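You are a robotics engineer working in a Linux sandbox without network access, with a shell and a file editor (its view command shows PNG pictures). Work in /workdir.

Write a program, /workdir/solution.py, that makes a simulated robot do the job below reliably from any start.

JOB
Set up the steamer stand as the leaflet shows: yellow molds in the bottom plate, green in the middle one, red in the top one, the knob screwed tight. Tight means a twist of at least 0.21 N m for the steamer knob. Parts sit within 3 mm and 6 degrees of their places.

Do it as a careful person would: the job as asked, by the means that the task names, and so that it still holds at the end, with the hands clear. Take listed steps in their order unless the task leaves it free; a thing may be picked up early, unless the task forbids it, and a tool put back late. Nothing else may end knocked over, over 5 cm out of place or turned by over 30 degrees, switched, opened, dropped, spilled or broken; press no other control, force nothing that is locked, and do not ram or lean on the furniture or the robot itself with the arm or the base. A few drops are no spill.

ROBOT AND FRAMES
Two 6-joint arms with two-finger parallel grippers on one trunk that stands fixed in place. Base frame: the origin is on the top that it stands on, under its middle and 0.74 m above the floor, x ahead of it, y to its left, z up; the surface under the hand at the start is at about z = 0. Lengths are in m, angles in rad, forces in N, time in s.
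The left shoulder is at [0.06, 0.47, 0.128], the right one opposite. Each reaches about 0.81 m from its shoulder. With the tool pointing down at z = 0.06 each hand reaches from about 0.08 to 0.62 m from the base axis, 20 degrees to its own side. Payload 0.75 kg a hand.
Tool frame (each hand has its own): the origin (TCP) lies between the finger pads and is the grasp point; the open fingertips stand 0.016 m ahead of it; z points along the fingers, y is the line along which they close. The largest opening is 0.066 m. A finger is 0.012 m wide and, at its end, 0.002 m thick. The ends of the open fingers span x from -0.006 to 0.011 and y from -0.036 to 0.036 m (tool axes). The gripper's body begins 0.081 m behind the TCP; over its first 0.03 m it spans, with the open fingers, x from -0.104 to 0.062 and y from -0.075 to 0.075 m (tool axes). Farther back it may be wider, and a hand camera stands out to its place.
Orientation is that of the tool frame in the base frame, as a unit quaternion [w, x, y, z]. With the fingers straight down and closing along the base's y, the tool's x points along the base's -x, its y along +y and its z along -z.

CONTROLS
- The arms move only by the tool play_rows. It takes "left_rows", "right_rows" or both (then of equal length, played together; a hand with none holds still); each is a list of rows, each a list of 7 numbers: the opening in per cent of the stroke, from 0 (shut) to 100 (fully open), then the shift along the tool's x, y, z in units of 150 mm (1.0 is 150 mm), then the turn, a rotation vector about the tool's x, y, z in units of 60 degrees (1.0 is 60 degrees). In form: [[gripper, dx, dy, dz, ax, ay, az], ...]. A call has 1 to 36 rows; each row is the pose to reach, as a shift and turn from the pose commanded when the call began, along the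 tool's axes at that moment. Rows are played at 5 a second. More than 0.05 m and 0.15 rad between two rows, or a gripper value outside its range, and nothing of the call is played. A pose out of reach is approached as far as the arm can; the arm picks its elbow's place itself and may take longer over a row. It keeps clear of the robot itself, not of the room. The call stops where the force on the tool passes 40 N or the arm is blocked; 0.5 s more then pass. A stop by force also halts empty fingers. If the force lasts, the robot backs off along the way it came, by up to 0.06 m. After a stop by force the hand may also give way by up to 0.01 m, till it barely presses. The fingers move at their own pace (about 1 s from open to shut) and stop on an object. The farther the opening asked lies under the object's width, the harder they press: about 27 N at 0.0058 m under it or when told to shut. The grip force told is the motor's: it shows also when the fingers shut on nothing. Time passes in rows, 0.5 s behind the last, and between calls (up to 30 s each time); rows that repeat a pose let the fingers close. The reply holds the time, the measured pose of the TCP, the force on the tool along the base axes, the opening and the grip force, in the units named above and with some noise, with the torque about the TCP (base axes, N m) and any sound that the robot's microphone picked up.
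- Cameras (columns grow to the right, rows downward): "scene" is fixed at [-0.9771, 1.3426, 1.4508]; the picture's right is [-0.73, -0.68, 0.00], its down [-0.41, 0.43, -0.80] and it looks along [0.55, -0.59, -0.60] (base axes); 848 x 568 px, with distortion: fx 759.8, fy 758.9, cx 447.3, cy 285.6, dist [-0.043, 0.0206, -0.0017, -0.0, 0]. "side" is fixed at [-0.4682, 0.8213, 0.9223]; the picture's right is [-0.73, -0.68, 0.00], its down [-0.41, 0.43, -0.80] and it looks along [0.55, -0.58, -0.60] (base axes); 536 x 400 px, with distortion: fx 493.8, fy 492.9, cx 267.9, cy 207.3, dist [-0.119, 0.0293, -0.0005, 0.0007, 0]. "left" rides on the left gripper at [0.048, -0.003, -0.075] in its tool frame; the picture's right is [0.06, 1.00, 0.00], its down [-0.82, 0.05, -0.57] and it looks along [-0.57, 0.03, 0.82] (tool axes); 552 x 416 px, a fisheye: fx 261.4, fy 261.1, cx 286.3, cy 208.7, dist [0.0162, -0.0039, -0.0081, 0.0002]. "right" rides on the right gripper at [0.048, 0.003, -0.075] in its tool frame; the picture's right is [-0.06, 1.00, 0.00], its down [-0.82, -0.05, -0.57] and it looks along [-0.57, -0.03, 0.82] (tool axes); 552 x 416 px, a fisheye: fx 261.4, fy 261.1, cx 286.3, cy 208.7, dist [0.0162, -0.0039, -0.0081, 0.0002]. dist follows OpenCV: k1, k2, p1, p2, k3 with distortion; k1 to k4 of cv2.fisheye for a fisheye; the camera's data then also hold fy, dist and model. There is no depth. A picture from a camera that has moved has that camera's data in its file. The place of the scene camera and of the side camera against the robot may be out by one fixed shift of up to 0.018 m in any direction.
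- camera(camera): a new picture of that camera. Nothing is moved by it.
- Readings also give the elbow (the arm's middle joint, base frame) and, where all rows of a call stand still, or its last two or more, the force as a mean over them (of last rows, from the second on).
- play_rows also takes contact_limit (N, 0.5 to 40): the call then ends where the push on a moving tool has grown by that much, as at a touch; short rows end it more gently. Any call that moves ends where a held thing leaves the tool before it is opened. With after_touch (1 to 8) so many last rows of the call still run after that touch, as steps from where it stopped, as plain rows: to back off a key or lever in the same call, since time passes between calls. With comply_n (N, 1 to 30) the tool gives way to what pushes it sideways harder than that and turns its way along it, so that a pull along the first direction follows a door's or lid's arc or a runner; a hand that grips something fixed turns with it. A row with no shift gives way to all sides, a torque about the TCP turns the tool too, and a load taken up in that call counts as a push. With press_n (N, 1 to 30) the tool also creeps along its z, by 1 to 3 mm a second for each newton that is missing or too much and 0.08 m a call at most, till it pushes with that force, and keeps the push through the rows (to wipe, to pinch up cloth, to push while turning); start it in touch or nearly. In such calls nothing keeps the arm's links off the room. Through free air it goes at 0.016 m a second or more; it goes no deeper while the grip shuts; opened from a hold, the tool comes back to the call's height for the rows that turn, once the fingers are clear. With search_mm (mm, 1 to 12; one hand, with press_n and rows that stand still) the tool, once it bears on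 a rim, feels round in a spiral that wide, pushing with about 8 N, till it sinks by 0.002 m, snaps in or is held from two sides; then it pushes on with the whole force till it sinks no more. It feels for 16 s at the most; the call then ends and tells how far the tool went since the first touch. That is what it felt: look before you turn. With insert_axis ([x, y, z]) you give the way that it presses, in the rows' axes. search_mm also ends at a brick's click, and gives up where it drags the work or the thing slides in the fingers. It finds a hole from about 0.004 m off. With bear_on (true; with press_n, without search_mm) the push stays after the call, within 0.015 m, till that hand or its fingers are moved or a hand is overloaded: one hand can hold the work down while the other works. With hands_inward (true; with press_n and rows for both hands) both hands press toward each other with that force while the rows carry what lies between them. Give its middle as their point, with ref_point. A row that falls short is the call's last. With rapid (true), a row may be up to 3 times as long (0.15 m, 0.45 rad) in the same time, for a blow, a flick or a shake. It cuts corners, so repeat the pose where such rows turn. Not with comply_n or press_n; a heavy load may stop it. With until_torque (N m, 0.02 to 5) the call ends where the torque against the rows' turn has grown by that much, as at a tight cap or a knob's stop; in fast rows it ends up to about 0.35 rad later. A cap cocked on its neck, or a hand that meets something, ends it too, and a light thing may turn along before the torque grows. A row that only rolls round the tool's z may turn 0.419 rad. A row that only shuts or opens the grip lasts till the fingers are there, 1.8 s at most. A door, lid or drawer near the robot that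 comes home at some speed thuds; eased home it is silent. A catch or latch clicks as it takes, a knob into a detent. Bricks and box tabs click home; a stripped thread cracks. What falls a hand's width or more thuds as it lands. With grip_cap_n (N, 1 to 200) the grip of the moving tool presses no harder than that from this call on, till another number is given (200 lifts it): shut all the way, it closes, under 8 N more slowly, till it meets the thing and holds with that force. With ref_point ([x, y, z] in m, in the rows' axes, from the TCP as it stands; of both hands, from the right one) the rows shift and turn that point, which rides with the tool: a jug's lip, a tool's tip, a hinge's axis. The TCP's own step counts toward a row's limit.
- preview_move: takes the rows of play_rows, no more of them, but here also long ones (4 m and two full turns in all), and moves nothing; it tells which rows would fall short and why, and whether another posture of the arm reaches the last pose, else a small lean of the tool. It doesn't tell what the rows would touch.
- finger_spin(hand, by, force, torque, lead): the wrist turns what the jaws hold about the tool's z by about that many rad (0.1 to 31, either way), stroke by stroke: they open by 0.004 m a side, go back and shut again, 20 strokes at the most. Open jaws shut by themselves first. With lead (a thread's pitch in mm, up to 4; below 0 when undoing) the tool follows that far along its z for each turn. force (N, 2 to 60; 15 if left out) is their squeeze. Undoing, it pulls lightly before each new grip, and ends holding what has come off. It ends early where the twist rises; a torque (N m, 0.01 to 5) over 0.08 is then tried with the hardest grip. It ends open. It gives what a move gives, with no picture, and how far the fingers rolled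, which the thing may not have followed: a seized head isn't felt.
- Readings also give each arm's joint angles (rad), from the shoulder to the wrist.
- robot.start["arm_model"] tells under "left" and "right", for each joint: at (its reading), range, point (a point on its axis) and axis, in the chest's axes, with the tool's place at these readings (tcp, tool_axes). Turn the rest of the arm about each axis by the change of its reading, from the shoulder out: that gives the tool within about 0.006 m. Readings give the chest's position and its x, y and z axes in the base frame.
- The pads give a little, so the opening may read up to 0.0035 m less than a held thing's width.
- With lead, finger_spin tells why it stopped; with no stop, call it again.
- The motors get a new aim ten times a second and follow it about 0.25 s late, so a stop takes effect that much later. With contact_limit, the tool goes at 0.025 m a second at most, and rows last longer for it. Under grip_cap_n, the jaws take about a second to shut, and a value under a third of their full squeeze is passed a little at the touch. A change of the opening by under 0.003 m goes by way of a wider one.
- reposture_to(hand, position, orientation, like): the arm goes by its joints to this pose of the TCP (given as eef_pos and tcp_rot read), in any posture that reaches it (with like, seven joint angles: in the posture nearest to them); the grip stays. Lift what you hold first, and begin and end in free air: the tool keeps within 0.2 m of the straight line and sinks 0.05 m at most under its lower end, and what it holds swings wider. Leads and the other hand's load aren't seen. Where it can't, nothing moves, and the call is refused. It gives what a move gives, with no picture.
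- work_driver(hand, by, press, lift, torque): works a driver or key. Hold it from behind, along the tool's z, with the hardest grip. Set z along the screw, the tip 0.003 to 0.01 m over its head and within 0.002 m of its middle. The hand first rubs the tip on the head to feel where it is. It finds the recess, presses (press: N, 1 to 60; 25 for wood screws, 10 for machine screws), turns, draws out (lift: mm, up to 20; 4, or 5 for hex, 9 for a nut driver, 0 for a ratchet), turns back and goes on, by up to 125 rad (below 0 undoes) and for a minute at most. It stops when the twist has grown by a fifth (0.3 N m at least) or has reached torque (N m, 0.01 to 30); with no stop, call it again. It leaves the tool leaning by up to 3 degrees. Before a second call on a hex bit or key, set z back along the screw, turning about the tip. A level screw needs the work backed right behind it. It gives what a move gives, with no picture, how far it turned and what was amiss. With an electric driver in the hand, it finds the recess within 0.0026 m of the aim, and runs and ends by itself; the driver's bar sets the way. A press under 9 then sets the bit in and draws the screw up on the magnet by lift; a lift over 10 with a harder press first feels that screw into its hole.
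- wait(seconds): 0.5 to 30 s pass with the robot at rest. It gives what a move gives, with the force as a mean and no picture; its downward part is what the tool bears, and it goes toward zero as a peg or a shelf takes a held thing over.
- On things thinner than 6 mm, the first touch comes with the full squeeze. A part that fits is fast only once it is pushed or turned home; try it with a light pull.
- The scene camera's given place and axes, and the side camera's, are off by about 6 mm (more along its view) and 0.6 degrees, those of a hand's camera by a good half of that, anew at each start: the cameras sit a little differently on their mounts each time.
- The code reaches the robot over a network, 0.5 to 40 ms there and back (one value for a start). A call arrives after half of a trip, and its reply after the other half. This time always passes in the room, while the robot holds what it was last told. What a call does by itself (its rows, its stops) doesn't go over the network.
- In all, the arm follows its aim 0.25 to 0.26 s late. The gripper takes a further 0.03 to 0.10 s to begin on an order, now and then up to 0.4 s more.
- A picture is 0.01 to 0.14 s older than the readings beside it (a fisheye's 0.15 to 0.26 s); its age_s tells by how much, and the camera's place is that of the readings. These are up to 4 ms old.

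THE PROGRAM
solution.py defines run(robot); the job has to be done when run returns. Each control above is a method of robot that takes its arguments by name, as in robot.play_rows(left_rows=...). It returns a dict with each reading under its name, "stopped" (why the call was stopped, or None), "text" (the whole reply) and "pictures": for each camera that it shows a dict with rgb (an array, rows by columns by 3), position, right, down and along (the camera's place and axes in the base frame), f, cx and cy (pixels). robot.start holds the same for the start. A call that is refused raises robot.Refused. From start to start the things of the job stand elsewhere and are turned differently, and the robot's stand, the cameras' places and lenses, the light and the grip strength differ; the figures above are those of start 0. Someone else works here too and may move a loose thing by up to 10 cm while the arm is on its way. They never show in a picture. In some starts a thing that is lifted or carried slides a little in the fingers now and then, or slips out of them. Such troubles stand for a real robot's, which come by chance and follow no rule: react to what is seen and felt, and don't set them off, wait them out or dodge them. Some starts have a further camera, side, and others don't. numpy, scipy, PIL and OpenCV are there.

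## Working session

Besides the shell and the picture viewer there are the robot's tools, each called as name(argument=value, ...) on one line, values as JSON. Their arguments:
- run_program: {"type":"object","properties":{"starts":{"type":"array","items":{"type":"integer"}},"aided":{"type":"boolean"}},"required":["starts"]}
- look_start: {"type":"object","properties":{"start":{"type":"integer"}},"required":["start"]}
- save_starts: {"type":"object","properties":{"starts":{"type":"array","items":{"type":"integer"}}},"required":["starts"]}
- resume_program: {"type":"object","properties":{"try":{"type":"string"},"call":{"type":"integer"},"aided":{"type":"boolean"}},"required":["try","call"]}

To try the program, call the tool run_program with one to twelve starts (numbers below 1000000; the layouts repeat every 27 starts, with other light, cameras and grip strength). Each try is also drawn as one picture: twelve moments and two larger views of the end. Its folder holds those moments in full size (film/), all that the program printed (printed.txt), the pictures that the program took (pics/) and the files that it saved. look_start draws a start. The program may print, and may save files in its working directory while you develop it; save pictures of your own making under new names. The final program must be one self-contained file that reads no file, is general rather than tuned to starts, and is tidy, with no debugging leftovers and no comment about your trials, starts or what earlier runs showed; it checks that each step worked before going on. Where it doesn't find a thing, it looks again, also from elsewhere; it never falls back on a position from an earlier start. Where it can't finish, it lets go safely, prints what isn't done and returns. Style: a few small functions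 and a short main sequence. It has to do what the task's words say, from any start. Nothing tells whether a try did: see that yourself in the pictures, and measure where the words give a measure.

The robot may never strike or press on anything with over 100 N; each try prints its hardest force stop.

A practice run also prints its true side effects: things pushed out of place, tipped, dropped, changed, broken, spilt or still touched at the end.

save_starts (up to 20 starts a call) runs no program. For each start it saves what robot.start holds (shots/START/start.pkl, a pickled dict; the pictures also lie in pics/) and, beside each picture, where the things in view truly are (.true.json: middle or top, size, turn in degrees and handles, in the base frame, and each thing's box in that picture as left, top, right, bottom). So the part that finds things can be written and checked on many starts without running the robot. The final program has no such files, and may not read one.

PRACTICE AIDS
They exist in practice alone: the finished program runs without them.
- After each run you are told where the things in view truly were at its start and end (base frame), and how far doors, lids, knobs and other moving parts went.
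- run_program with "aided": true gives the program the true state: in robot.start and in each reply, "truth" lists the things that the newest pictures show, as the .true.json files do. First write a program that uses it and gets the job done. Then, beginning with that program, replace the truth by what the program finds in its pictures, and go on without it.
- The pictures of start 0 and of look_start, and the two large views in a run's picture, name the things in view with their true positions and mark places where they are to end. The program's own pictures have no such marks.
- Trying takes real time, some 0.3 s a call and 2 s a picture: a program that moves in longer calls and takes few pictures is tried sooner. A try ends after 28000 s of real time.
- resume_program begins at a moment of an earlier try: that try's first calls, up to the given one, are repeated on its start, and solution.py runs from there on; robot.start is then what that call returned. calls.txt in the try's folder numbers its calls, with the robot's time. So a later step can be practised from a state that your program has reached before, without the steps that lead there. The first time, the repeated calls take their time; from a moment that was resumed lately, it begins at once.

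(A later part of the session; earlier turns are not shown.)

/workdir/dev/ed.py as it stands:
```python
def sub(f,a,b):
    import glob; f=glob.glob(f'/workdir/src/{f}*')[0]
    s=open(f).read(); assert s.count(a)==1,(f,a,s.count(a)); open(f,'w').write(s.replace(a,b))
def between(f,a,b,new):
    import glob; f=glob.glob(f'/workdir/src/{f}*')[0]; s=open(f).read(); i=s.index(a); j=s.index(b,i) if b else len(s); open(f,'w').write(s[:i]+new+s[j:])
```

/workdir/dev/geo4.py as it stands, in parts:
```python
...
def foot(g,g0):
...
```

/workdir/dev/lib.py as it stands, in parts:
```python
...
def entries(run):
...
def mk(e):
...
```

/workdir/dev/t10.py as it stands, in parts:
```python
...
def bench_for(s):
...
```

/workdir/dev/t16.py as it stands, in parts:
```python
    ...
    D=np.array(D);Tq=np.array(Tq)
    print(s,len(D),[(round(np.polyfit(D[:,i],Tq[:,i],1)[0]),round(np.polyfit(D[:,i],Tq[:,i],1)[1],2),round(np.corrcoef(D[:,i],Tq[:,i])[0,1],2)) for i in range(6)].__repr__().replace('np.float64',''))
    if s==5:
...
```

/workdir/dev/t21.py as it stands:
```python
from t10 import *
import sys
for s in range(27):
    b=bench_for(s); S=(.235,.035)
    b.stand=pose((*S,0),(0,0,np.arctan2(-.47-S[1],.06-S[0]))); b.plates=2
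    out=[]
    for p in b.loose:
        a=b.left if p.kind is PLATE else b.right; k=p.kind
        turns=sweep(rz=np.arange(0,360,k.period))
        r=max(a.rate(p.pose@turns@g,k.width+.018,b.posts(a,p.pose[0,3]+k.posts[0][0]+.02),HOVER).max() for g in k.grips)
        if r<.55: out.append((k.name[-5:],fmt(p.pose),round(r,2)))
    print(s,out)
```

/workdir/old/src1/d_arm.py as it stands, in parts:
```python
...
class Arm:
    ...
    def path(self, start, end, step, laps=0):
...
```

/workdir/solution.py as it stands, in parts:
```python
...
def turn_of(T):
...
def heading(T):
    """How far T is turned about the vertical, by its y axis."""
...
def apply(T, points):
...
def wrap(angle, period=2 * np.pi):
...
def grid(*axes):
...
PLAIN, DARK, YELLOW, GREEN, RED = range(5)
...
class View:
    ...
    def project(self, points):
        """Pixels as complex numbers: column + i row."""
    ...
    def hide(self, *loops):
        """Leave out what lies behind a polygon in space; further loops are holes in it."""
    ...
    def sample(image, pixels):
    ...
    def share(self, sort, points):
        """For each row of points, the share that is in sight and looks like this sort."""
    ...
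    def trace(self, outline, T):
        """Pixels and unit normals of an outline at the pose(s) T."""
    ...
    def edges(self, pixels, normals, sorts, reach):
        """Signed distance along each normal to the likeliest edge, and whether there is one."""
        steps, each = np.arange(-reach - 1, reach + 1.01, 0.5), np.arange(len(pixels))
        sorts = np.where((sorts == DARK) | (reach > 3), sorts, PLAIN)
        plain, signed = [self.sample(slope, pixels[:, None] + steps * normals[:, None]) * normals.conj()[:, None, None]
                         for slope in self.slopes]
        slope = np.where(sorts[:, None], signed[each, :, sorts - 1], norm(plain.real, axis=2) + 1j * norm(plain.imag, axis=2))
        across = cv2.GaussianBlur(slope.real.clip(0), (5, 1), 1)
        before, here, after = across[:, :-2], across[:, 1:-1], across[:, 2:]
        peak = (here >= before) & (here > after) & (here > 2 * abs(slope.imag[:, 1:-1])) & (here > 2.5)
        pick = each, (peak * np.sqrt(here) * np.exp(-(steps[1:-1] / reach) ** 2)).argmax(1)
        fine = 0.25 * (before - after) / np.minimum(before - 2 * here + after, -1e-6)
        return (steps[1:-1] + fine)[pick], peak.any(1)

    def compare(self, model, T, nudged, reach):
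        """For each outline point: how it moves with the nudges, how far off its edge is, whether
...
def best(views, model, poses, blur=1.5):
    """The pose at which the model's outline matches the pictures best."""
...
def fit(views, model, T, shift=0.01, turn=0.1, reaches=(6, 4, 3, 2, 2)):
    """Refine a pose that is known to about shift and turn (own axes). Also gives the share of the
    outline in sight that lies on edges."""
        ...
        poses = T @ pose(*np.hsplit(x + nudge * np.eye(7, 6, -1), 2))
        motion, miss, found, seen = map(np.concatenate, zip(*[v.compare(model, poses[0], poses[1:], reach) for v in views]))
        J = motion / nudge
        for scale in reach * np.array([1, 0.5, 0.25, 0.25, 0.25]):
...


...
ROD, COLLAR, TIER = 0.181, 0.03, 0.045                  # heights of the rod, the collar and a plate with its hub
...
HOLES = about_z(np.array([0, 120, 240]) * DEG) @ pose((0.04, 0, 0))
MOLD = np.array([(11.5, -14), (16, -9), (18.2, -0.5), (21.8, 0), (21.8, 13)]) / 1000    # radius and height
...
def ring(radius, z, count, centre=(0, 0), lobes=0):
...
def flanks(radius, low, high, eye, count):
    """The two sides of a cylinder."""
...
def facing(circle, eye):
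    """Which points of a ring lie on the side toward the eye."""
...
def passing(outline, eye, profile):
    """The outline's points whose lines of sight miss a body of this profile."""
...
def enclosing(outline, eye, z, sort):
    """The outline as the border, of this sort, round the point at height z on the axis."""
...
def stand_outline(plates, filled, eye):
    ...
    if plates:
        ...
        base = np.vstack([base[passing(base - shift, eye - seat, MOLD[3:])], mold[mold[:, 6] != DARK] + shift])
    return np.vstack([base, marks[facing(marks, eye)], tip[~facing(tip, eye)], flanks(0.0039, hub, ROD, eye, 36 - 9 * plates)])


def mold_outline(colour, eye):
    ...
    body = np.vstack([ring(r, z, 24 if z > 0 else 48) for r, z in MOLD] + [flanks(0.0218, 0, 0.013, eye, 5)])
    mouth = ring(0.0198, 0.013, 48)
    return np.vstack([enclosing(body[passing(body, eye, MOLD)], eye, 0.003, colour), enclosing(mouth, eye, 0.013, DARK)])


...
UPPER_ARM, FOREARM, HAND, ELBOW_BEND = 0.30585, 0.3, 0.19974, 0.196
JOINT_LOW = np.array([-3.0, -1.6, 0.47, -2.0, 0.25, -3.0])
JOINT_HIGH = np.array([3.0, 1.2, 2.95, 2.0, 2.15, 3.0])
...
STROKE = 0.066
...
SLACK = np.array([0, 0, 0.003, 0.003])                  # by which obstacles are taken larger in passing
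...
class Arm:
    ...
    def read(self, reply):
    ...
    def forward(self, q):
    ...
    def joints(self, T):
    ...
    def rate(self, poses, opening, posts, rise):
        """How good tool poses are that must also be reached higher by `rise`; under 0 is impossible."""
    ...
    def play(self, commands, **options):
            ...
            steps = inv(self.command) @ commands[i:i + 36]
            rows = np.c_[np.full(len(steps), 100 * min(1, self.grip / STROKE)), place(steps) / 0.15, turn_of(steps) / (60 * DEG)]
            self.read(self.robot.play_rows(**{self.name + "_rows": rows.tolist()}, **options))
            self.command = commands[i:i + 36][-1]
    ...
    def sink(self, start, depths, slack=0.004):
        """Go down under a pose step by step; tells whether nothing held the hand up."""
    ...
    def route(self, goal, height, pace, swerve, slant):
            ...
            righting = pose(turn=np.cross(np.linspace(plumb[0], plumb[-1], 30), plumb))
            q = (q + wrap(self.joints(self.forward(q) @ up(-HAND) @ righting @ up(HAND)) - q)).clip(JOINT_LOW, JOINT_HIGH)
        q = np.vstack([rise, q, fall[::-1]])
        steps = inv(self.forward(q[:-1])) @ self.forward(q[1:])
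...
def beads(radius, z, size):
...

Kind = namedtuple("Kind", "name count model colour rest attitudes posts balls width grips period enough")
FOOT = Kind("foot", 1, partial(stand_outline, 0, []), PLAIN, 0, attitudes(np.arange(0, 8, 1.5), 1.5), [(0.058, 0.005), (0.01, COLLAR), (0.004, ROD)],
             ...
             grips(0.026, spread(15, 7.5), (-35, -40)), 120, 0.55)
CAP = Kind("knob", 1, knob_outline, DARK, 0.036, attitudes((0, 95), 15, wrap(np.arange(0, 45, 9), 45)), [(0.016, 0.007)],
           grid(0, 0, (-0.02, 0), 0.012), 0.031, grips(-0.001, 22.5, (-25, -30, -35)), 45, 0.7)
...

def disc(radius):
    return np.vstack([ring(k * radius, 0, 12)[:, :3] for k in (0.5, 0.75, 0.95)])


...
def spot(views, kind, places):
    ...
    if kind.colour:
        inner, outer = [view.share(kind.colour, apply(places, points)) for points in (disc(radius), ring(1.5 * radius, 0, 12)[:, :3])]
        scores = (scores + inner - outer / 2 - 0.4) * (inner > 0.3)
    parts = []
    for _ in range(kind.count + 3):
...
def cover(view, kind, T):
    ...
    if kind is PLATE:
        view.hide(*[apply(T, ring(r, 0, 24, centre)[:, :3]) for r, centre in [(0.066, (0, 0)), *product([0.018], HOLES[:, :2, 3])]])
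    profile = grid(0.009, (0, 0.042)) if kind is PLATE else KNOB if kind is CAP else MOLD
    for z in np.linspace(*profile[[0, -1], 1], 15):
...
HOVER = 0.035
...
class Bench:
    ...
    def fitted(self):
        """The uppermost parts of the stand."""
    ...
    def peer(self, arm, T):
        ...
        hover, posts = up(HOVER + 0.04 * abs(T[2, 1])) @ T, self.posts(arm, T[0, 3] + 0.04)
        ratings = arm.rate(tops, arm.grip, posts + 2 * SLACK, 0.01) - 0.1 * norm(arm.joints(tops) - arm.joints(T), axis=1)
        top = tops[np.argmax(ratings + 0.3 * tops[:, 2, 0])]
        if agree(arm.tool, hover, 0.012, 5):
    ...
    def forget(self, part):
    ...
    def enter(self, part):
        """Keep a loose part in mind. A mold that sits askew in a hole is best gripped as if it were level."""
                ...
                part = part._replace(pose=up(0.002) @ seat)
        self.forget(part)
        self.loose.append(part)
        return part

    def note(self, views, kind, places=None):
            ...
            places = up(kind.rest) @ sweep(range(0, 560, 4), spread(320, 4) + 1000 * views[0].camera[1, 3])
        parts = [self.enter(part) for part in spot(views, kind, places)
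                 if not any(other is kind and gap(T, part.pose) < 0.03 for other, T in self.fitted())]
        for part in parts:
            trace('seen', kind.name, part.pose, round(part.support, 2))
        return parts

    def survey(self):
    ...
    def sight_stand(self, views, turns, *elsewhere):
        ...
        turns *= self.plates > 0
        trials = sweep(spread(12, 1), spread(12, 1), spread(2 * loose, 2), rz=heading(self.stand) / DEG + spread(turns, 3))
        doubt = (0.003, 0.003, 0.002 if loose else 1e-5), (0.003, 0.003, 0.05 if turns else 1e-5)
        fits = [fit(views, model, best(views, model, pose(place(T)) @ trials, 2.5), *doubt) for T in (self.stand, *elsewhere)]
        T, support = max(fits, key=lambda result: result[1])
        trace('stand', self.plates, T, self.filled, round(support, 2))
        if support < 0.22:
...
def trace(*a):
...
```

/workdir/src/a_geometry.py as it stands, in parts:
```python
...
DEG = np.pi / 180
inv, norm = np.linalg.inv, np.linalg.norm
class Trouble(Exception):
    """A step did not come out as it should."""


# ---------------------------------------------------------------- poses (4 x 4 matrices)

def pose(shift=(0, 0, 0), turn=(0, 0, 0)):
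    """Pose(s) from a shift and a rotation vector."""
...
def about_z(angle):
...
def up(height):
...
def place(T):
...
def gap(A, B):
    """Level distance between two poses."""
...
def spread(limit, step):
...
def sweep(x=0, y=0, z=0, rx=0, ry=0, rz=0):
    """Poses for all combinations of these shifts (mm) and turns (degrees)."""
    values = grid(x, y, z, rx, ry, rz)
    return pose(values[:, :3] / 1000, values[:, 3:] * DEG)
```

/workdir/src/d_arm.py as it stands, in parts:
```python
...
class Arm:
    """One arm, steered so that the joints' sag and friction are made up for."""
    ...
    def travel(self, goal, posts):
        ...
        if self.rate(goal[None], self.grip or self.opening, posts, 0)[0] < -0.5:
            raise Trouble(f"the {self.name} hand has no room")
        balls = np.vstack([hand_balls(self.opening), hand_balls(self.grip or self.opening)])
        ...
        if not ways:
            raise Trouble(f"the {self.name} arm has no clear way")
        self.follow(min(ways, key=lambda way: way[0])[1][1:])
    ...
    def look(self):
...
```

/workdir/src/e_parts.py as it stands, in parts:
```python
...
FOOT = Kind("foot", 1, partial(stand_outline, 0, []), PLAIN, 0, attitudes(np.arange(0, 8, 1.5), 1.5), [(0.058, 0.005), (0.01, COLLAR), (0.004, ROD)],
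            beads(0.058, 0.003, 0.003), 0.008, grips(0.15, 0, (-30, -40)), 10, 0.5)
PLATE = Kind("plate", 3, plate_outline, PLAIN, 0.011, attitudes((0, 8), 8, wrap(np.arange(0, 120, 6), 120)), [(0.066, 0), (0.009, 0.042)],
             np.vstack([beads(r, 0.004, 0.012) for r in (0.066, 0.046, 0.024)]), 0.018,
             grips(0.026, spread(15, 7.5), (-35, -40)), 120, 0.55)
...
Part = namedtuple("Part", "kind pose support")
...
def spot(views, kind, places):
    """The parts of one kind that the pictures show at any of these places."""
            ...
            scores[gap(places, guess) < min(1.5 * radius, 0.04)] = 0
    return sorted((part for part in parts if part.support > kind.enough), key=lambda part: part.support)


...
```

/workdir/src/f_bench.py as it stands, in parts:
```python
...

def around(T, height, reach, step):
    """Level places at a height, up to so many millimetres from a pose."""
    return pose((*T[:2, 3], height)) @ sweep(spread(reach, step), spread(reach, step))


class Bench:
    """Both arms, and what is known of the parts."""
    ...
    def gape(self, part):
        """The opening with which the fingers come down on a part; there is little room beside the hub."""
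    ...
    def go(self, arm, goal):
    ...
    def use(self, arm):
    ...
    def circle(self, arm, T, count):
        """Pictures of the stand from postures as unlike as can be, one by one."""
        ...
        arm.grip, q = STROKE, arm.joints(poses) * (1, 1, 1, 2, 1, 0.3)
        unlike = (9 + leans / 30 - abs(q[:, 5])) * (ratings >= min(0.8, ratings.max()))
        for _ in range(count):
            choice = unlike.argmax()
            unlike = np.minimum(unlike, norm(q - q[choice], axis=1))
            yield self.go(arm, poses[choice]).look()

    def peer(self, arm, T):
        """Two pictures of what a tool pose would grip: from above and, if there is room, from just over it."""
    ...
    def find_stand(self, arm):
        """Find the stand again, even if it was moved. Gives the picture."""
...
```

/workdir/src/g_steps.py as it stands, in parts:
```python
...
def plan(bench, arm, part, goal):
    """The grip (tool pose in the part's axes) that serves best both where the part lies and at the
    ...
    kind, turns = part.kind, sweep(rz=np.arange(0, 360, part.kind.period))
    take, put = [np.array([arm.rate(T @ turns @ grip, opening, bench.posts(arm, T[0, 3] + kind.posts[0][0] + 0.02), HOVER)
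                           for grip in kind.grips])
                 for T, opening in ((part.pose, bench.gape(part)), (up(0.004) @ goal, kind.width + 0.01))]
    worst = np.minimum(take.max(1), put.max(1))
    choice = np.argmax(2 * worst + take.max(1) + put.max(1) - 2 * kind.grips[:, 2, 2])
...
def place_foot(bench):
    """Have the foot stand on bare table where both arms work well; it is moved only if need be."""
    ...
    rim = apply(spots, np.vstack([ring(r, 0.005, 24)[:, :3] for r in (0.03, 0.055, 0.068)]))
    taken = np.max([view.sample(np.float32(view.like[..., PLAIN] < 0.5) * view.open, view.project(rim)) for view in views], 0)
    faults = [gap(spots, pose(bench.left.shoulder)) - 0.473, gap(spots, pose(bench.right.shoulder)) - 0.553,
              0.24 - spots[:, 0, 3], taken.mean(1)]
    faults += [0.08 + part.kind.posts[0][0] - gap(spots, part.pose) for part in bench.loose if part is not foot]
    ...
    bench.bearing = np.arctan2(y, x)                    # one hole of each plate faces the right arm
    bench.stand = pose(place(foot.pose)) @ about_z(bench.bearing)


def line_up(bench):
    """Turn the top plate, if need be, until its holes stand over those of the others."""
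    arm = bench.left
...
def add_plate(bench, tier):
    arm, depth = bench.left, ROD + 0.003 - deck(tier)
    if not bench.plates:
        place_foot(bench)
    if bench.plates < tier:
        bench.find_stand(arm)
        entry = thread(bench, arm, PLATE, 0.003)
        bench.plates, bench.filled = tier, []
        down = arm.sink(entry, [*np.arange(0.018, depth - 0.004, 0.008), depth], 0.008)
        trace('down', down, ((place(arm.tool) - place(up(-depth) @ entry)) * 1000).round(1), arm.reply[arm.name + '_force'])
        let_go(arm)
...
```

View /workdir/dev/v.png

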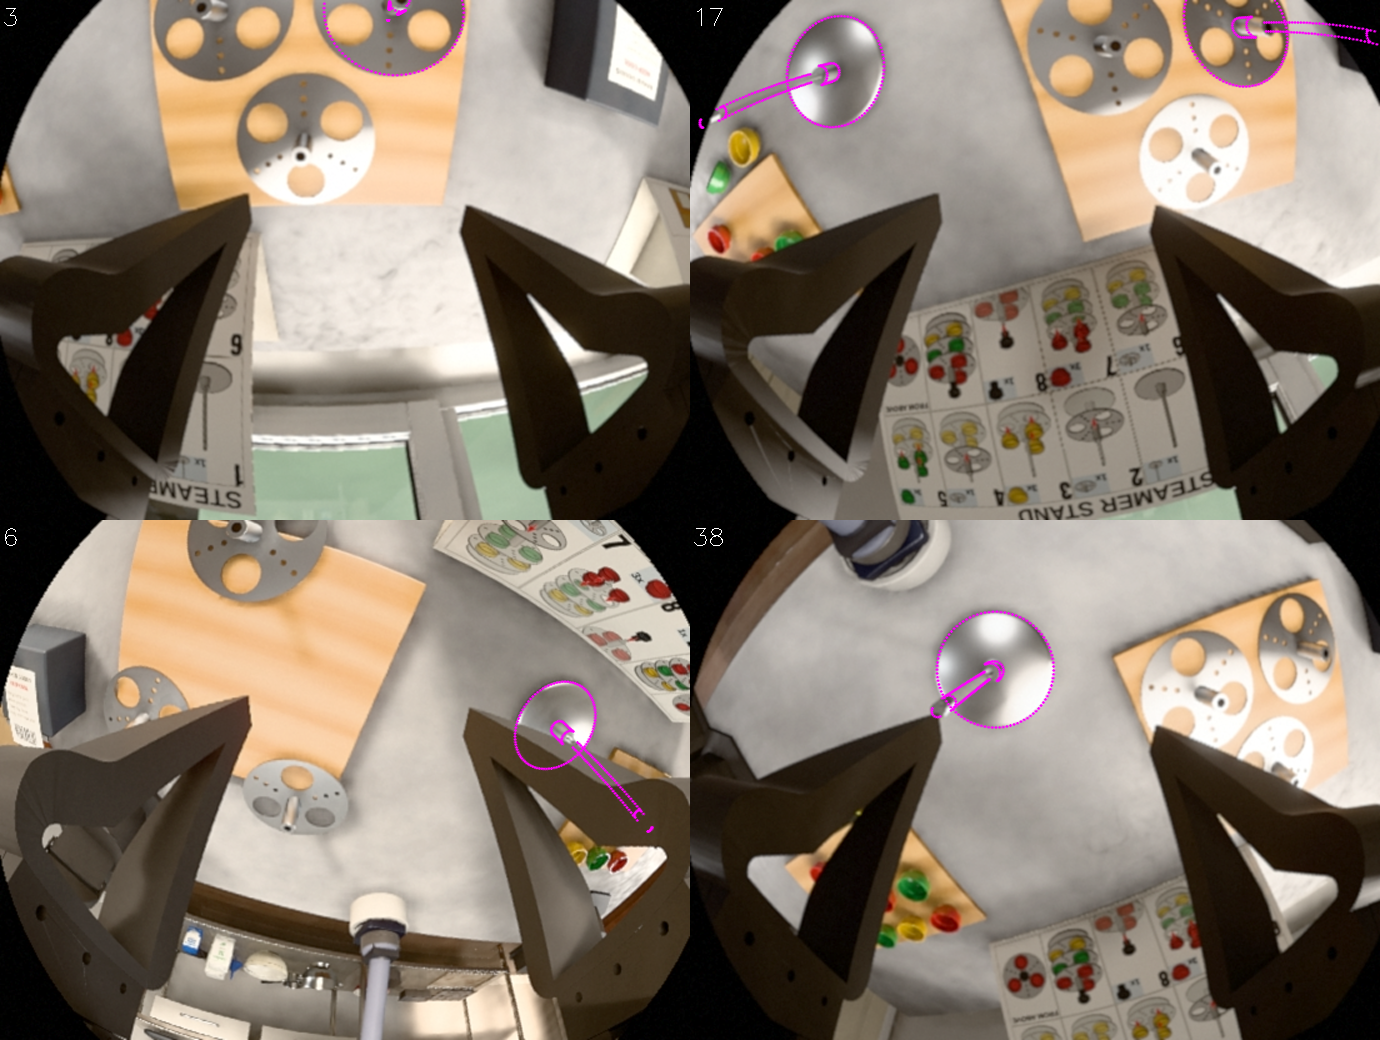

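```bash
cd /workdir/dev && cat ../runs/027_start144/printed.txt | head; cat t23.py; python3 - <<'E'
from ed import *
sub('f_','''        unlike = (9 + leans / 30 - abs(q[:, 5])) * (ratings >= min(0.8, ratings.max()))
        for _ in range(count):
''','''        usable = ratings >= np.clip(np.sort(ratings)[-count], 0.1, 0.8)
        unlike = (9 + leans / 30 - abs(q[:, 5])) * usable
        for _ in range(min(count, usable.sum())):
''')
sub('e_','''    return sorted((part for part in parts if part.support > kind.enough), key=lambda part: part.support)
''','''    parts = sorted((part for part in parts if part.support > kind.enough), key=lambda part: part.support)
    if kind is FOOT:                                    # a plate's rim and hub can pass for it
        return [part for part in parts if not spot(views, PLATE, around(part.pose, PLATE.rest, 32, 4))]
    return parts
''')
sub('f_','''def around(T, height, reach, step):
    """Level places at a height, up to so many millimetres from a pose."""
    return pose((*T[:2, 3], height)) @ sweep(spread(reach, step), spread(reach, step))


''','')
sub('a_','''    return pose(values[:, :3] / 1000, values[:, 3:] * DEG)
''','''    return pose(values[:, :3] / 1000, values[:, 3:] * DEG)


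def around(T, height, reach, step):
    """Level places at a height, up to so many millimetres from a pose."""
    return pose((*T[:2, 3], height)) @ sweep(spread(reach, step), spread(reach, step))
''')
sub('g_','''    bench.stand = pose(place(foot.pose)) @ about_z(bench.bearing)
''','''    bench.stand = pose(place(foot.pose)) @ about_z(bench.bearing)
    bench.find_stand(bench.left)
    if gap(goal, bench.stand) > 0.02:
        raise Trouble("the foot has left its place")
''')
sub('g_','''    if not bench.plates:
        place_foot(bench)
    if bench.plates < tier:
        bench.find_stand(arm)
''','''    if bench.plates < tier:
        if bench.plates:
            bench.find_stand(arm)
        else:
            place_foot(bench)
''')
E
cat > t41.py <<'E'
# foot detection in all lookout views of logged runs: true / false positives
from lib import *
import sys
for run in sorted(glob.glob('/workdir/runs/02[67]_*')):
    run=os.path.basename(run); E=entries(run); out=[]
    for i,e in enumerate(E[:40]):
        if e['tag'] not in('find',) or e['load']: continue
        F=[t for x in E[max(0,i-3):i+8] for t in x['truth'] or [] if t['name']=='steamer foot']
        if not F: continue
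        v=mk(e); places=up(0)@sweep(range(0,560,4),spread(320,4)+1000*v.camera[1,3])
        P=spot([v],FOOT,places)
        out.append((i,[(round(1000*norm(p.pose[:2,3]-F[0]['centre'][:2])),round(p.support,2)) for p in P]))
    print(run,out,flush=True)
E
time python3 t41.py 2>&1 | sed 's/np.float64//g'
```

```text
from t10 import *
# foot plans and peers over all layouts
def follow(self,q): self.q=q; self.angles=q[-1]
Arm.follow=follow; Arm.look=lambda self:None
for s in (8,9,10,12,13,16,17,19,22,23,0,15):
    b=bench_for(s); F=[t for t in truth(s) if t['name']=='steamer foot'][0]['centre']
    foot=Part(FOOT,pose((*F[:2],0)),1); b.loose.append(foot)
    g,goal,ok=plan(b,b.left,foot,pose((.26,.04,0)))
    n=len(b.peer(b.left,foot.pose@g)); o=[]
    for p in b.loose[:-1]:
        a=b.use(b.left if p.kind is PLATE else b.right); a.grip=STROKE
        if p.pose[0,3]>.42 or p.kind is not MOLDS[0]:
            gg,_,k=plan(b,a,p,pose((.26,.04,.2))); o.append(len(b.peer(a,p.pose@gg)))
    print(s,F[:2],ok,n,o)
026_start108 [(2, [(10, (0.71))])]
026_start114 [(2, [(12, (0.76))])]
026_start124 [(2, []), (3, [(14, (0.72))])]
026_start125 [(2, [(21, (0.71))])]
026_start126 [(2, [(19, (0.75))])]
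026_start127 [(2, []), (3, [(12, (0.73))])]
026_start128 [(2, [(16, (0.8))])]
026_start129 [(2, [(23, (0.77))])]
026_start130 [(2, [(16, (0.65))])]
026_start131 [(2, []), (3, [(25, (0.69))])]
026_start133 [(2, [(12, (0.68))])]
026_start134 [(2, [(25, (0.81))])]
027_start108 [(2, [(10, (0.7))])]
027_start127 [(2, []), (3, [(9, (0.77))]), (32, [(1, (0.78))])]
027_start136 [(2, [(26, (0.68))])]
027_start137 [(2, [(4, (0.76))])]
027_start138 [(2, []), (3, []), (4, [(13, (0.71))])]
027_start140 [(2, []), (3, [(13, (0.65))])]
027_start142 [(2, []), (3, []), (15, []), (16, []), (17, [(22, (0.59))])]
027_start144 [(2, [(33, (0.7))])]
027_start145 [(2, []), (3, [(23, (0.56))])]
027_start147 [(2, []), (3, []), (4, []), (5, []), (6, [(11, (0.54))]), (17, []), (18, []), (19, []), (20, []), (21, []), (22, []), (23, []), (24, [(6, (0.55))]), (35, []), (36, []), (37, []), (38, []), (39, [])]
027_start149 [(2, [(10, (0.76))])]
027_start159 [(2, [(12, (0.82))])]
real	1m29.384s
user	1m26.658s
sys	0m2.736s
```

```bash
cd /workdir && diff -r src old/src_027; cd dev; cat > t42.py <<'E'
from t10 import *
# circle and foot plan for shifted feet
def follow(self,q): self.q=q; self.angles=q[-1]
Arm.follow=follow; Arm.look=lambda self:None
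for F in [(.407,-.057),(.44,-.08),(.47,-.03),(.38,-.11),(.12,-.05),(.12,.12),(.2,-.12),(.45,.12),(.11,.03)]:
    b=bench_for(12); b.loose=[]
    foot=Part(FOOT,pose((*F[:2],0)),1); b.loose.append(foot); o=[]
    for a in b.arms:
        try: o.append(len(list(b.circle(a,foot.pose,7))))
        except Trouble as e: o.append(str(e))
    b.use(b.left)
    g,goal,ok=plan(b,b.left,foot,pose((.26,.04,0)))
    try:
        b.peer(b.left,foot.pose@g); b.left.grip=b.gape(foot); b.go(b.left,up(.025)@foot.pose@g)
    except Trouble as e: o.append(str(e))
    print(F,o,ok,flush=True)
E
python3 t42.py
```

```text
diff -r src/a_geometry.py old/src_027/a_geometry.py
92,96d91
< def around(T, height, reach, step):
<     """Level places at a height, up to so many millimetres from a pose."""
<     return pose((*T[:2, 3], height)) @ sweep(spread(reach, step), spread(reach, step))
< 
< 
diff -r src/e_parts.py old/src_027/e_parts.py
68,71c68
<     parts = sorted((part for part in parts if part.support > kind.enough), key=lambda part: part.support)
<     if kind is FOOT:                                    # a plate's rim and hub can pass for it
<         return [part for part in parts if not spot(views, PLATE, around(part.pose, PLATE.rest, 32, 4))]
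<     return parts
---
>     return sorted((part for part in parts if part.support > kind.enough), key=lambda part: part.support)
diff -r src/f_bench.py old/src_027/f_bench.py
8a9,13
> def around(T, height, reach, step):
>     """Level places at a height, up to so many millimetres from a pose."""
>     return pose((*T[:2, 3], height)) @ sweep(spread(reach, step), spread(reach, step))
> 
> 
66,68c71,72
<         usable = ratings >= np.clip(np.sort(ratings)[-count], 0.1, 0.8)
<         unlike = (9 + leans / 30 - abs(q[:, 5])) * usable
<         for _ in range(min(count, usable.sum())):
---
>         unlike = (9 + leans / 30 - abs(q[:, 5])) * (ratings >= min(0.8, ratings.max()))
>         for _ in range(count):
diff -r src/g_steps.py old/src_027/g_steps.py
154,156d153
<     bench.find_stand(bench.left)
<     if gap(goal, bench.stand) > 0.02:
<         raise Trouble("the foot has left its place")
180a178,179
>     if not bench.plates:
>         place_foot(bench)
182,185c181
<         if bench.plates:
<             bench.find_stand(arm)
<         else:
<             place_foot(bench)
---
>         bench.find_stand(arm)
(0.407, -0.057) [7, 7] True
(0.44, -0.08) [6, 7] True
(0.47, -0.03) [6, 7] True
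(0.38, -0.11) [5, 7] True
(0.12, -0.05) [7, 7] True
(0.12, 0.12) ['the left arm has no clear way', 7] True
(0.2, -0.12) [7, 7] True
(0.45, 0.12) [7, 4] True
(0.11, 0.03) [7, 7] True
```

```bash
cd /workdir/dev; cat > t43.py <<'E'
from t10 import *
import sys
def follow(self,q): self.q=q; self.angles=q[-1]
Arm.follow=follow; Arm.look=lambda self:None
for x in eval(sys.argv[1]):
  row=[]
  for y in np.arange(-.02,.19,.02):
    b=bench_for(12); b.loose=[]
    foot=Part(FOOT,pose((x,y,0)),1); b.loose.append(foot); o=''
    for a in b.arms:
        n=0
        try:
            for v in b.circle(a,foot.pose,7): n+=1
            o+=str(n)
        except Trouble as e: o+=f'X{n}'
    row.append(o)
  print(x,row,flush=True)
E
(python3 t43.py "(.08,.12,.16)" & python3 t43.py "(.1,.14,.18)"; wait)
```

```text
0.1 ['77', '77', '77', '77', '77', '77', 'X5X0', 'X56', '74', '74', '72']
0.14 ['77', '77', '77', '77', '77', '77', '77', 'X57', '77', '73', '73']
0.18 ['77', '77', '77', '77', '77', '77', '77', '77', '77', '74', '74']
0.08 ['7X2', 'X2X2', 'X27', '77', 'X57', '77', 'X5X0', 'X54', '74', '73', '72']
0.12 ['77', '77', '77', '77', '77', '77', '77', 'X57', '76', '73', '73']
0.16 ['77', '77', '77', '77', '77', '77', '77', '77', '77', '74', '74']
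```

```bash
cd /workdir/dev; python3 - <<'E'
from ed import *
sub('a_','''    """A step did not come out as it should."""
''','''    """A step did not come out as it should."""


class NoWay(Trouble):
    """An arm cannot get to a pose safely and has not moved."""
''')
sub('d_','raise Trouble(f"the {self.name} hand has no room")','raise NoWay(f"the {self.name} hand has no room")')
sub('d_','raise Trouble(f"the {self.name} arm has no clear way")','raise NoWay(f"the {self.name} arm has no clear way")')
sub('f_','''            yield self.go(arm, poses[choice]).look()
''','''            with suppress(NoWay):
                yield self.go(arm, poses[choice]).look()
''')
E
python3 t43.py "(.12,)"; cd ..; cat build.sh; grep -n "trace(\|down =" src/*.py | cut -c1-90; awk 'length>120{print FILENAME": "FNR": "length}' src/*.py
```

```text
0.12 ['77', '77', '77', '77', '77', '77', '77', '67', '76', '73', '73']
#!/bin/sh
cd /workdir; cat src/*.py dev/log.py $1 > solution.py; python3 -m py_compile solution.py; rm -rf __pycache__
src/b_view.py:60:    def trace(self, outline, T):
src/b_view.py:78:        pixels, normals = self.trace(outline, poses)
src/b_view.py:100:        pixels, normals = self.trace(outline, T)
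src/e_parts.py:92:    trace('in hand', kind.name, T, 'slid', fmt(inv(arm.tool @ arm.held) 
src/f_bench.py:105:            trace('seen', kind.name, part.pose, round(part.support, 2))
src/f_bench.py:132:        trace('again', part.kind.name, now.pose, round(now.support, 2))
src/f_bench.py:149:        trace('stand', self.plates, T, self.filled, round(support, 2))
src/f_bench.py:167:        trace('shares', shares.round(2))
src/g_steps.py:16:    trace('plan', kind.name, choice, take[choice].max().round(2), put[ch
src/g_steps.py:78:            trace('peck', np.round(nudge, 4), inside, ((place(arm.tool) 
src/g_steps.py:128:    trace('offsets', (result.x[:12] / DEG).round(1), result.x[12:], [le
src/g_steps.py:146:    trace('foot to', goal)
src/g_steps.py:165:        trace('line', error / DEG)
src/g_steps.py:188:        down = arm.sink(entry, [*np.arange(0.018, depth - 0.004, 0.008)
src/g_steps.py:189:        trace('down', down, ((place(arm.tool) - place(up(-depth) @ entr
src/g_steps.py:200:    down = arm.sink(goal, (-0.01, -0.004))
src/g_steps.py:201:    trace('down', down, ((place(arm.tool) - place(goal)) * 1000).round(
src/g_steps.py:206:    trace('seated', kind.name, mold.pose, 'off', fmt(inv(bench.seats()[
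src/g_steps.py:234:    trace('again', 'knob', knob.pose, knob.support)
src/g_steps.py:249:    trace('swing', arm.reply['stopped'], arm.reply['left_moment'], arm.
src/g_steps.py:260:    trace('torques', friction, np.round(torques[3:], 2), arm.reply['lef
src/g_steps.py:267:    trace('on rod', 'knob', knob.pose, knob.support)
src/z_main.py:12:            trace('TROUBLE', trouble)
src/b_view.py: 88: 126
src/b_view.py: 118: 124
src/c_models.py: 85: 127
src/c_models.py: 92: 121
src/d_arm.py: 110: 129
src/d_arm.py: 168: 122
src/e_parts.py: 18: 149
src/e_parts.py: 20: 138
src/e_parts.py: 23: 121
src/e_parts.py: 25: 130
src/e_parts.py: 26: 138
src/e_parts.py: 60: 134
src/e_parts.py: 77: 132
src/e_parts.py: 92: 122
src/f_bench.py: 78: 122
src/f_bench.py: 145: 123
src/f_bench.py: 147: 126
src/g_steps.py: 11: 122
src/g_steps.py: 78: 136
src/g_steps.py: 128: 146
src/g_steps.py: 141: 126
src/g_steps.py: 189: 124
```

```bash
cd /workdir/dev; python3 - <<'E'
from ed import *
sub('b_','''        slope = np.where(sorts[:, None], signed[each, :, sorts - 1], norm(plain.real, axis=2) + 1j * norm(plain.imag, axis=2))
''','''        plain = norm(plain.real, axis=2) + 1j * norm(plain.imag, axis=2)
        slope = np.where(sorts[:, None], signed[each, :, sorts - 1], plain)
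''')
sub('b_','''        motion, miss, found, seen = map(np.concatenate, zip(*[v.compare(model, poses[0], poses[1:], reach) for v in views]))
''','''        findings = [view.compare(model, poses[0], poses[1:], reach) for view in views]
        motion, miss, found, seen = map(np.concatenate, zip(*findings))
''')
sub('c_','''    return np.vstack([base, marks[facing(marks, eye)], tip[~facing(tip, eye)], flanks(0.0039, hub, ROD, eye, 36 - 9 * plates)])
''','''    rod = flanks(0.0039, hub, ROD, eye, 36 - 9 * plates)
    return np.vstack([base, marks[facing(marks, eye)], tip[~facing(tip, eye)], rod])
''')
sub('c_','''    mouth = ring(0.0198, 0.013, 48)
    return np.vstack([enclosing(body[passing(body, eye, MOLD)], eye, 0.003, colour), enclosing(mouth, eye, 0.013, DARK)])
''','''    border, mouth = body[passing(body, eye, MOLD)], ring(0.0198, 0.013, 48)
    return np.vstack([enclosing(border, eye, 0.003, colour), enclosing(mouth, eye, 0.013, DARK)])
''')
sub('d_','''            rows = np.c_[np.full(len(steps), 100 * min(1, self.grip / STROKE)), place(steps) / 0.15, turn_of(steps) / (60 * DEG)]
''','''            grip = np.full(len(steps), 100 * min(1, self.grip / STROKE))
            rows = np.c_[grip, place(steps) / 0.15, turn_of(steps) / (60 * DEG)]
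''')
sub('d_','''            q = (q + wrap(self.joints(self.forward(q) @ up(-HAND) @ righting @ up(HAND)) - q)).clip(JOINT_LOW, JOINT_HIGH)
''','''            level = self.joints(self.forward(q) @ up(-HAND) @ righting @ up(HAND))
            q = (q + wrap(level - q)).clip(JOINT_LOW, JOINT_HIGH)
''')
between('e_','Kind = namedtuple','\n\ndef disc','''# rest: height of a loose part; posts: radius and top of the cylinders it fills; balls: its shape when carried;
# period: degrees by which its grips repeat; enough: the support at which it counts as seen.
Kind = namedtuple("Kind", "name count model colour rest width period enough posts balls attitudes grips")
Part = namedtuple("Part", "kind pose support")

FOOT = Kind("foot", 1, partial(stand_outline, 0, []), PLAIN, rest=0, width=0.008, period=10, enough=0.5,
            posts=[(0.058, 0.005), (0.01, COLLAR), (0.004, ROD)], balls=beads(0.058, 0.003, 0.003),
            attitudes=attitudes(np.arange(0, 8, 1.5), 1.5), grips=grips(0.15, 0, (-30, -40)))
PLATE = Kind("plate", 3, plate_outline, PLAIN, rest=0.011, width=0.018, period=120, enough=0.55,
             posts=[(0.066, 0), (0.009, 0.042)],
             balls=np.vstack([beads(r, 0.004, 0.012) for r in (0.066, 0.046, 0.024)]),
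             attitudes=attitudes((0, 8), 8, wrap(np.arange(0, 120, 6), 120)),
             grips=grips(0.026, spread(15, 7.5), (-35, -40)))
KNOB = Kind("knob", 1, knob_outline, DARK, rest=0.036, width=0.031, period=45, enough=0.7,
            posts=[(0.016, 0.007)], balls=grid(0, 0, (-0.02, 0), 0.012),
            attitudes=attitudes((0, 95), 15, wrap(np.arange(0, 45, 9), 45)), grips=grips(-0.001, 22.5, (-25, -30, -35)))
MOLDS = [Kind(f"{name} mold", 3, partial(mold_outline, colour), colour, rest=0.022, width=0.042, period=10, enough=0.4,
              posts=[(0.022, 0.013)], balls=np.vstack([beads(0.019, -0.005, 0.009), beads(0.023, 0.005, 0.009)]),
              attitudes=attitudes(range(0, 181, 15), 17), grips=grips(0.0085, 0, range(-30, -76, -5)))
         for name, colour in (("yellow", YELLOW), ("green", GREEN), ("red", RED))]
''')
import re,glob
for f in glob.glob('/workdir/src/*.py'):
    s=open(f).read()
    s=s.replace('KNOB = Kind','CAP = Kind')
    s=re.sub(r'\bKNOB\b','KNOB_PROFILE',s); s=re.sub(r'\bMOLD\b','MOLD_PROFILE',s); s=re.sub(r'\bCAP\b','KNOB',s)
    open(f,'w').write(s)
sub('e_','''        inner, outer = [view.share(kind.colour, apply(places, points)) for points in (disc(radius), ring(1.5 * radius, 0, 12)[:, :3])]
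''','''        inner, outer = [view.share(kind.colour, apply(places, points))
                        for points in (disc(radius), ring(1.5 * radius, 0, 12)[:, :3])]
''')
sub('e_','''        view.hide(*[apply(T, ring(r, 0, 24, centre)[:, :3]) for r, centre in [(0.066, (0, 0)), *product([0.018], HOLES[:, :2, 3])]])
''','''        loops = [ring(0.066, 0, 24)] + [ring(0.018, 0, 24, hole) for hole in HOLES[:, :2, 3]]
        view.hide(*[apply(T, loop[:, :3]) for loop in loops])
''')
sub('f_','''        ratings = arm.rate(tops, arm.grip, posts + 2 * SLACK, 0.01) - 0.1 * norm(arm.joints(tops) - arm.joints(T), axis=1)
''','''        detours = norm(arm.joints(tops) - arm.joints(T), axis=1)
        ratings = arm.rate(tops, arm.grip, posts + 2 * SLACK, 0.01) - 0.1 * detours
''')
sub('f_','''        trials = sweep(spread(12, 1), spread(12, 1), spread(2 * loose, 2), rz=heading(self.stand) / DEG + spread(turns, 3))
''','''        headings = heading(self.stand) / DEG + spread(turns, 3)
        trials = sweep(spread(12, 1), spread(12, 1), spread(2 * loose, 2), rz=headings)
''')
sub('f_','''        fits = [fit(views, model, best(views, model, pose(place(T)) @ trials, 2.5), *doubt) for T in (self.stand, *elsewhere)]
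''','''        fits = [fit(views, model, best(views, model, pose(place(T)) @ trials, 2.5), *doubt)
                for T in (self.stand, *elsewhere)]
''')
sub('g_','''    take, put = [np.array([arm.rate(T @ turns @ grip, opening, bench.posts(arm, T[0, 3] + kind.posts[0][0] + 0.02), HOVER)
                           for grip in kind.grips])
                 for T, opening in ((part.pose, bench.gape(part)), (up(0.004) @ goal, kind.width + 0.01))]
''','''
    def ratings(T, opening):
        posts = bench.posts(arm, T[0, 3] + kind.posts[0][0] + 0.02)
        return np.array([arm.rate(T @ turns @ grip, opening, posts, HOVER) for grip in kind.grips])

    take, put = ratings(part.pose, bench.gape(part)), ratings(up(0.004) @ goal, kind.width + 0.01)
''')
sub('g_','''    taken = np.max([view.sample(np.float32(view.like[..., PLAIN] < 0.5) * view.open, view.project(rim)) for view in views], 0)
''','''    taken = np.max([view.sample(np.float32(view.like[..., PLAIN] < 0.5) * view.open, view.project(rim))
                    for view in views], 0)
''')
sub('f_','''        parts = [self.enter(part) for part in spot(views, kind, places)
                 if not any(other is kind and gap(T, part.pose) < 0.03 for other, T in self.fitted())]
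        for part in parts:
            trace('seen', kind.name, part.pose, round(part.support, 2))
        return parts
''','''        return [self.enter(part) for part in spot(views, kind, places)
                if not any(other is kind and gap(T, part.pose) < 0.03 for other, T in self.fitted())]
''')
sub('f_','''        self.forget(part)
        self.loose.append(part)
''','''        self.forget(part)
        self.loose.append(part)
        trace('seen', part.kind.name, part.pose, round(part.support, 2))
''')
sub('g_','''        down = arm.sink(entry''','''        arm.sink(entry''')
sub('g_','''    down = arm.sink(goal''','''    arm.sink(goal''')
s=open('/workdir/src/g_steps.py').read().replace("trace('down', down,","trace('down',"); open('/workdir/src/g_steps.py','w').write(s)
E
cd ..; cat > final.sh <<'E'
#!/bin/sh
cd /workdir; cat src/*.py | grep -vE "^ *trace\(" > solution.py; python3 -m py_compile solution.py; rm -rf __pycache__
E
chmod +x final.sh; ./final.sh; awk 'length>120{print FNR": "length": "$0}' solution.py; wc -l solution.py; grep -n "trace\|fmt" solution.py; grep -n "CAP" dev/*.py | cut -d: -f1 | uniq; grep -n "posts\[0\]\[0\]" solution.py | wc -l
```

```text
1141 solution.py
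160:    def trace(self, outline, T):
178:        pixels, normals = self.trace(outline, poses)
201:        pixels, normals = self.trace(outline, T)
dev/exp7.py
dev/exp8.py
dev/exp9.py
dev/show.py
dev/t10.py
dev/t18.py
dev/t19.py
dev/t24.py
dev/t4.py
6
```

```bash
cd /workdir/dev; python3 - <<'E'
from ed import *
import glob
for f in glob.glob('/workdir/src/*.py'):
    s=open(f).read().replace('.posts[0][0]','.radius').replace('self.trace(','self.image_of(').replace('def trace(','def image_of(')
    open(f,'w').write(s)
between('e_','# rest: height','\n\ndef disc','''# rest: height of a loose part; width: between the fingers; period: degrees by which its grips repeat;
# enough: the support at which it counts as seen; posts, balls: its shape as an obstacle and as a load.
Kind = namedtuple("Kind", "name count model colour radius rest width period enough posts balls attitudes grips")
Part = namedtuple("Part", "kind pose support")

FOOT = Kind("foot", 1, partial(stand_outline, 0, []), PLAIN,
            radius=0.058, rest=0, width=0.008, period=10, enough=0.5,
            posts=[(0.058, 0.005), (0.01, COLLAR), (0.004, ROD)], balls=beads(0.058, 0.003, 0.003),
            attitudes=attitudes(np.arange(0, 8, 1.5), 1.5), grips=grips(0.15, 0, (-30, -40)))
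PLATE = Kind("plate", 3, plate_outline, PLAIN,
             radius=0.066, rest=0.011, width=0.018, period=120, enough=0.55,
             posts=[(0.066, 0), (0.009, 0.042)],
             balls=np.vstack([beads(r, 0.004, 0.012) for r in (0.066, 0.046, 0.024)]),
             attitudes=attitudes((0, 8), 8, wrap(np.arange(0, 120, 6), 120)),
             grips=grips(0.026, spread(15, 7.5), (-35, -40)))
KNOB = Kind("knob", 1, knob_outline, DARK,
            radius=0.016, rest=0.036, width=0.031, period=45, enough=0.7,
            posts=[(0.016, 0.007)], balls=grid(0, 0, (-0.02, 0), 0.012),
            attitudes=attitudes((0, 95), 15, wrap(np.arange(0, 45, 9), 45)),
            grips=grips(-0.001, 22.5, (-25, -30, -35)))
MOLDS = [Kind(f"{name} mold", 3, partial(mold_outline, colour), colour,
              radius=0.022, rest=0.022, width=0.042, period=10, enough=0.4,
              posts=[(0.022, 0.013)], balls=np.vstack([beads(0.019, -0.005, 0.009), beads(0.023, 0.005, 0.009)]),
              attitudes=attitudes(range(0, 181, 15), 17), grips=grips(0.0085, 0, range(-30, -76, -5)))
         for name, colour in (("yellow", YELLOW), ("green", GREEN), ("red", RED))]
''')
E
echo 'CAP=KNOB' >> lib.py; python3 t42.py | head -2; python3 t21.py 2>&1 | tail -3; cd ..; ./build.sh; python3 - <<'E'
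import ast,builtins
src=open('/workdir/solution.py').read(); t=ast.parse(src)
defs=set(dir(builtins))
for n in ast.walk(t):
    if isinstance(n,(ast.FunctionDef,ast.ClassDef)): defs.add(n.name)
    if isinstance(n,ast.Name) and isinstance(n.ctx,ast.Store): defs.add(n.id)
    if isinstance(n,ast.arg): defs.add(n.arg)
    if isinstance(n,ast.alias): defs.add(n.asname or n.name)
    if isinstance(n,ast.ExceptHandler): defs.add(n.name)
print({n.id for n in ast.walk(t) if isinstance(n,ast.Name)}-defs)
E
```

```text
(0.407, -0.057) [7, 7] True
(0.44, -0.08) [6, 7] True
24 []
25 []
26 []
set()Traceback (most recent call last):
  File "/workdir/dev/t42.py", line 16, in <module>
    print(F,o,ok,flush=True)
    ~~~~~^^^^^^^^^^^^^^^^^^^
BrokenPipeError: [Errno 32] Broken pipe
Exception ignored on flushing sys.stdout:
BrokenPipeError: [Errno 32] Broken pipe
```

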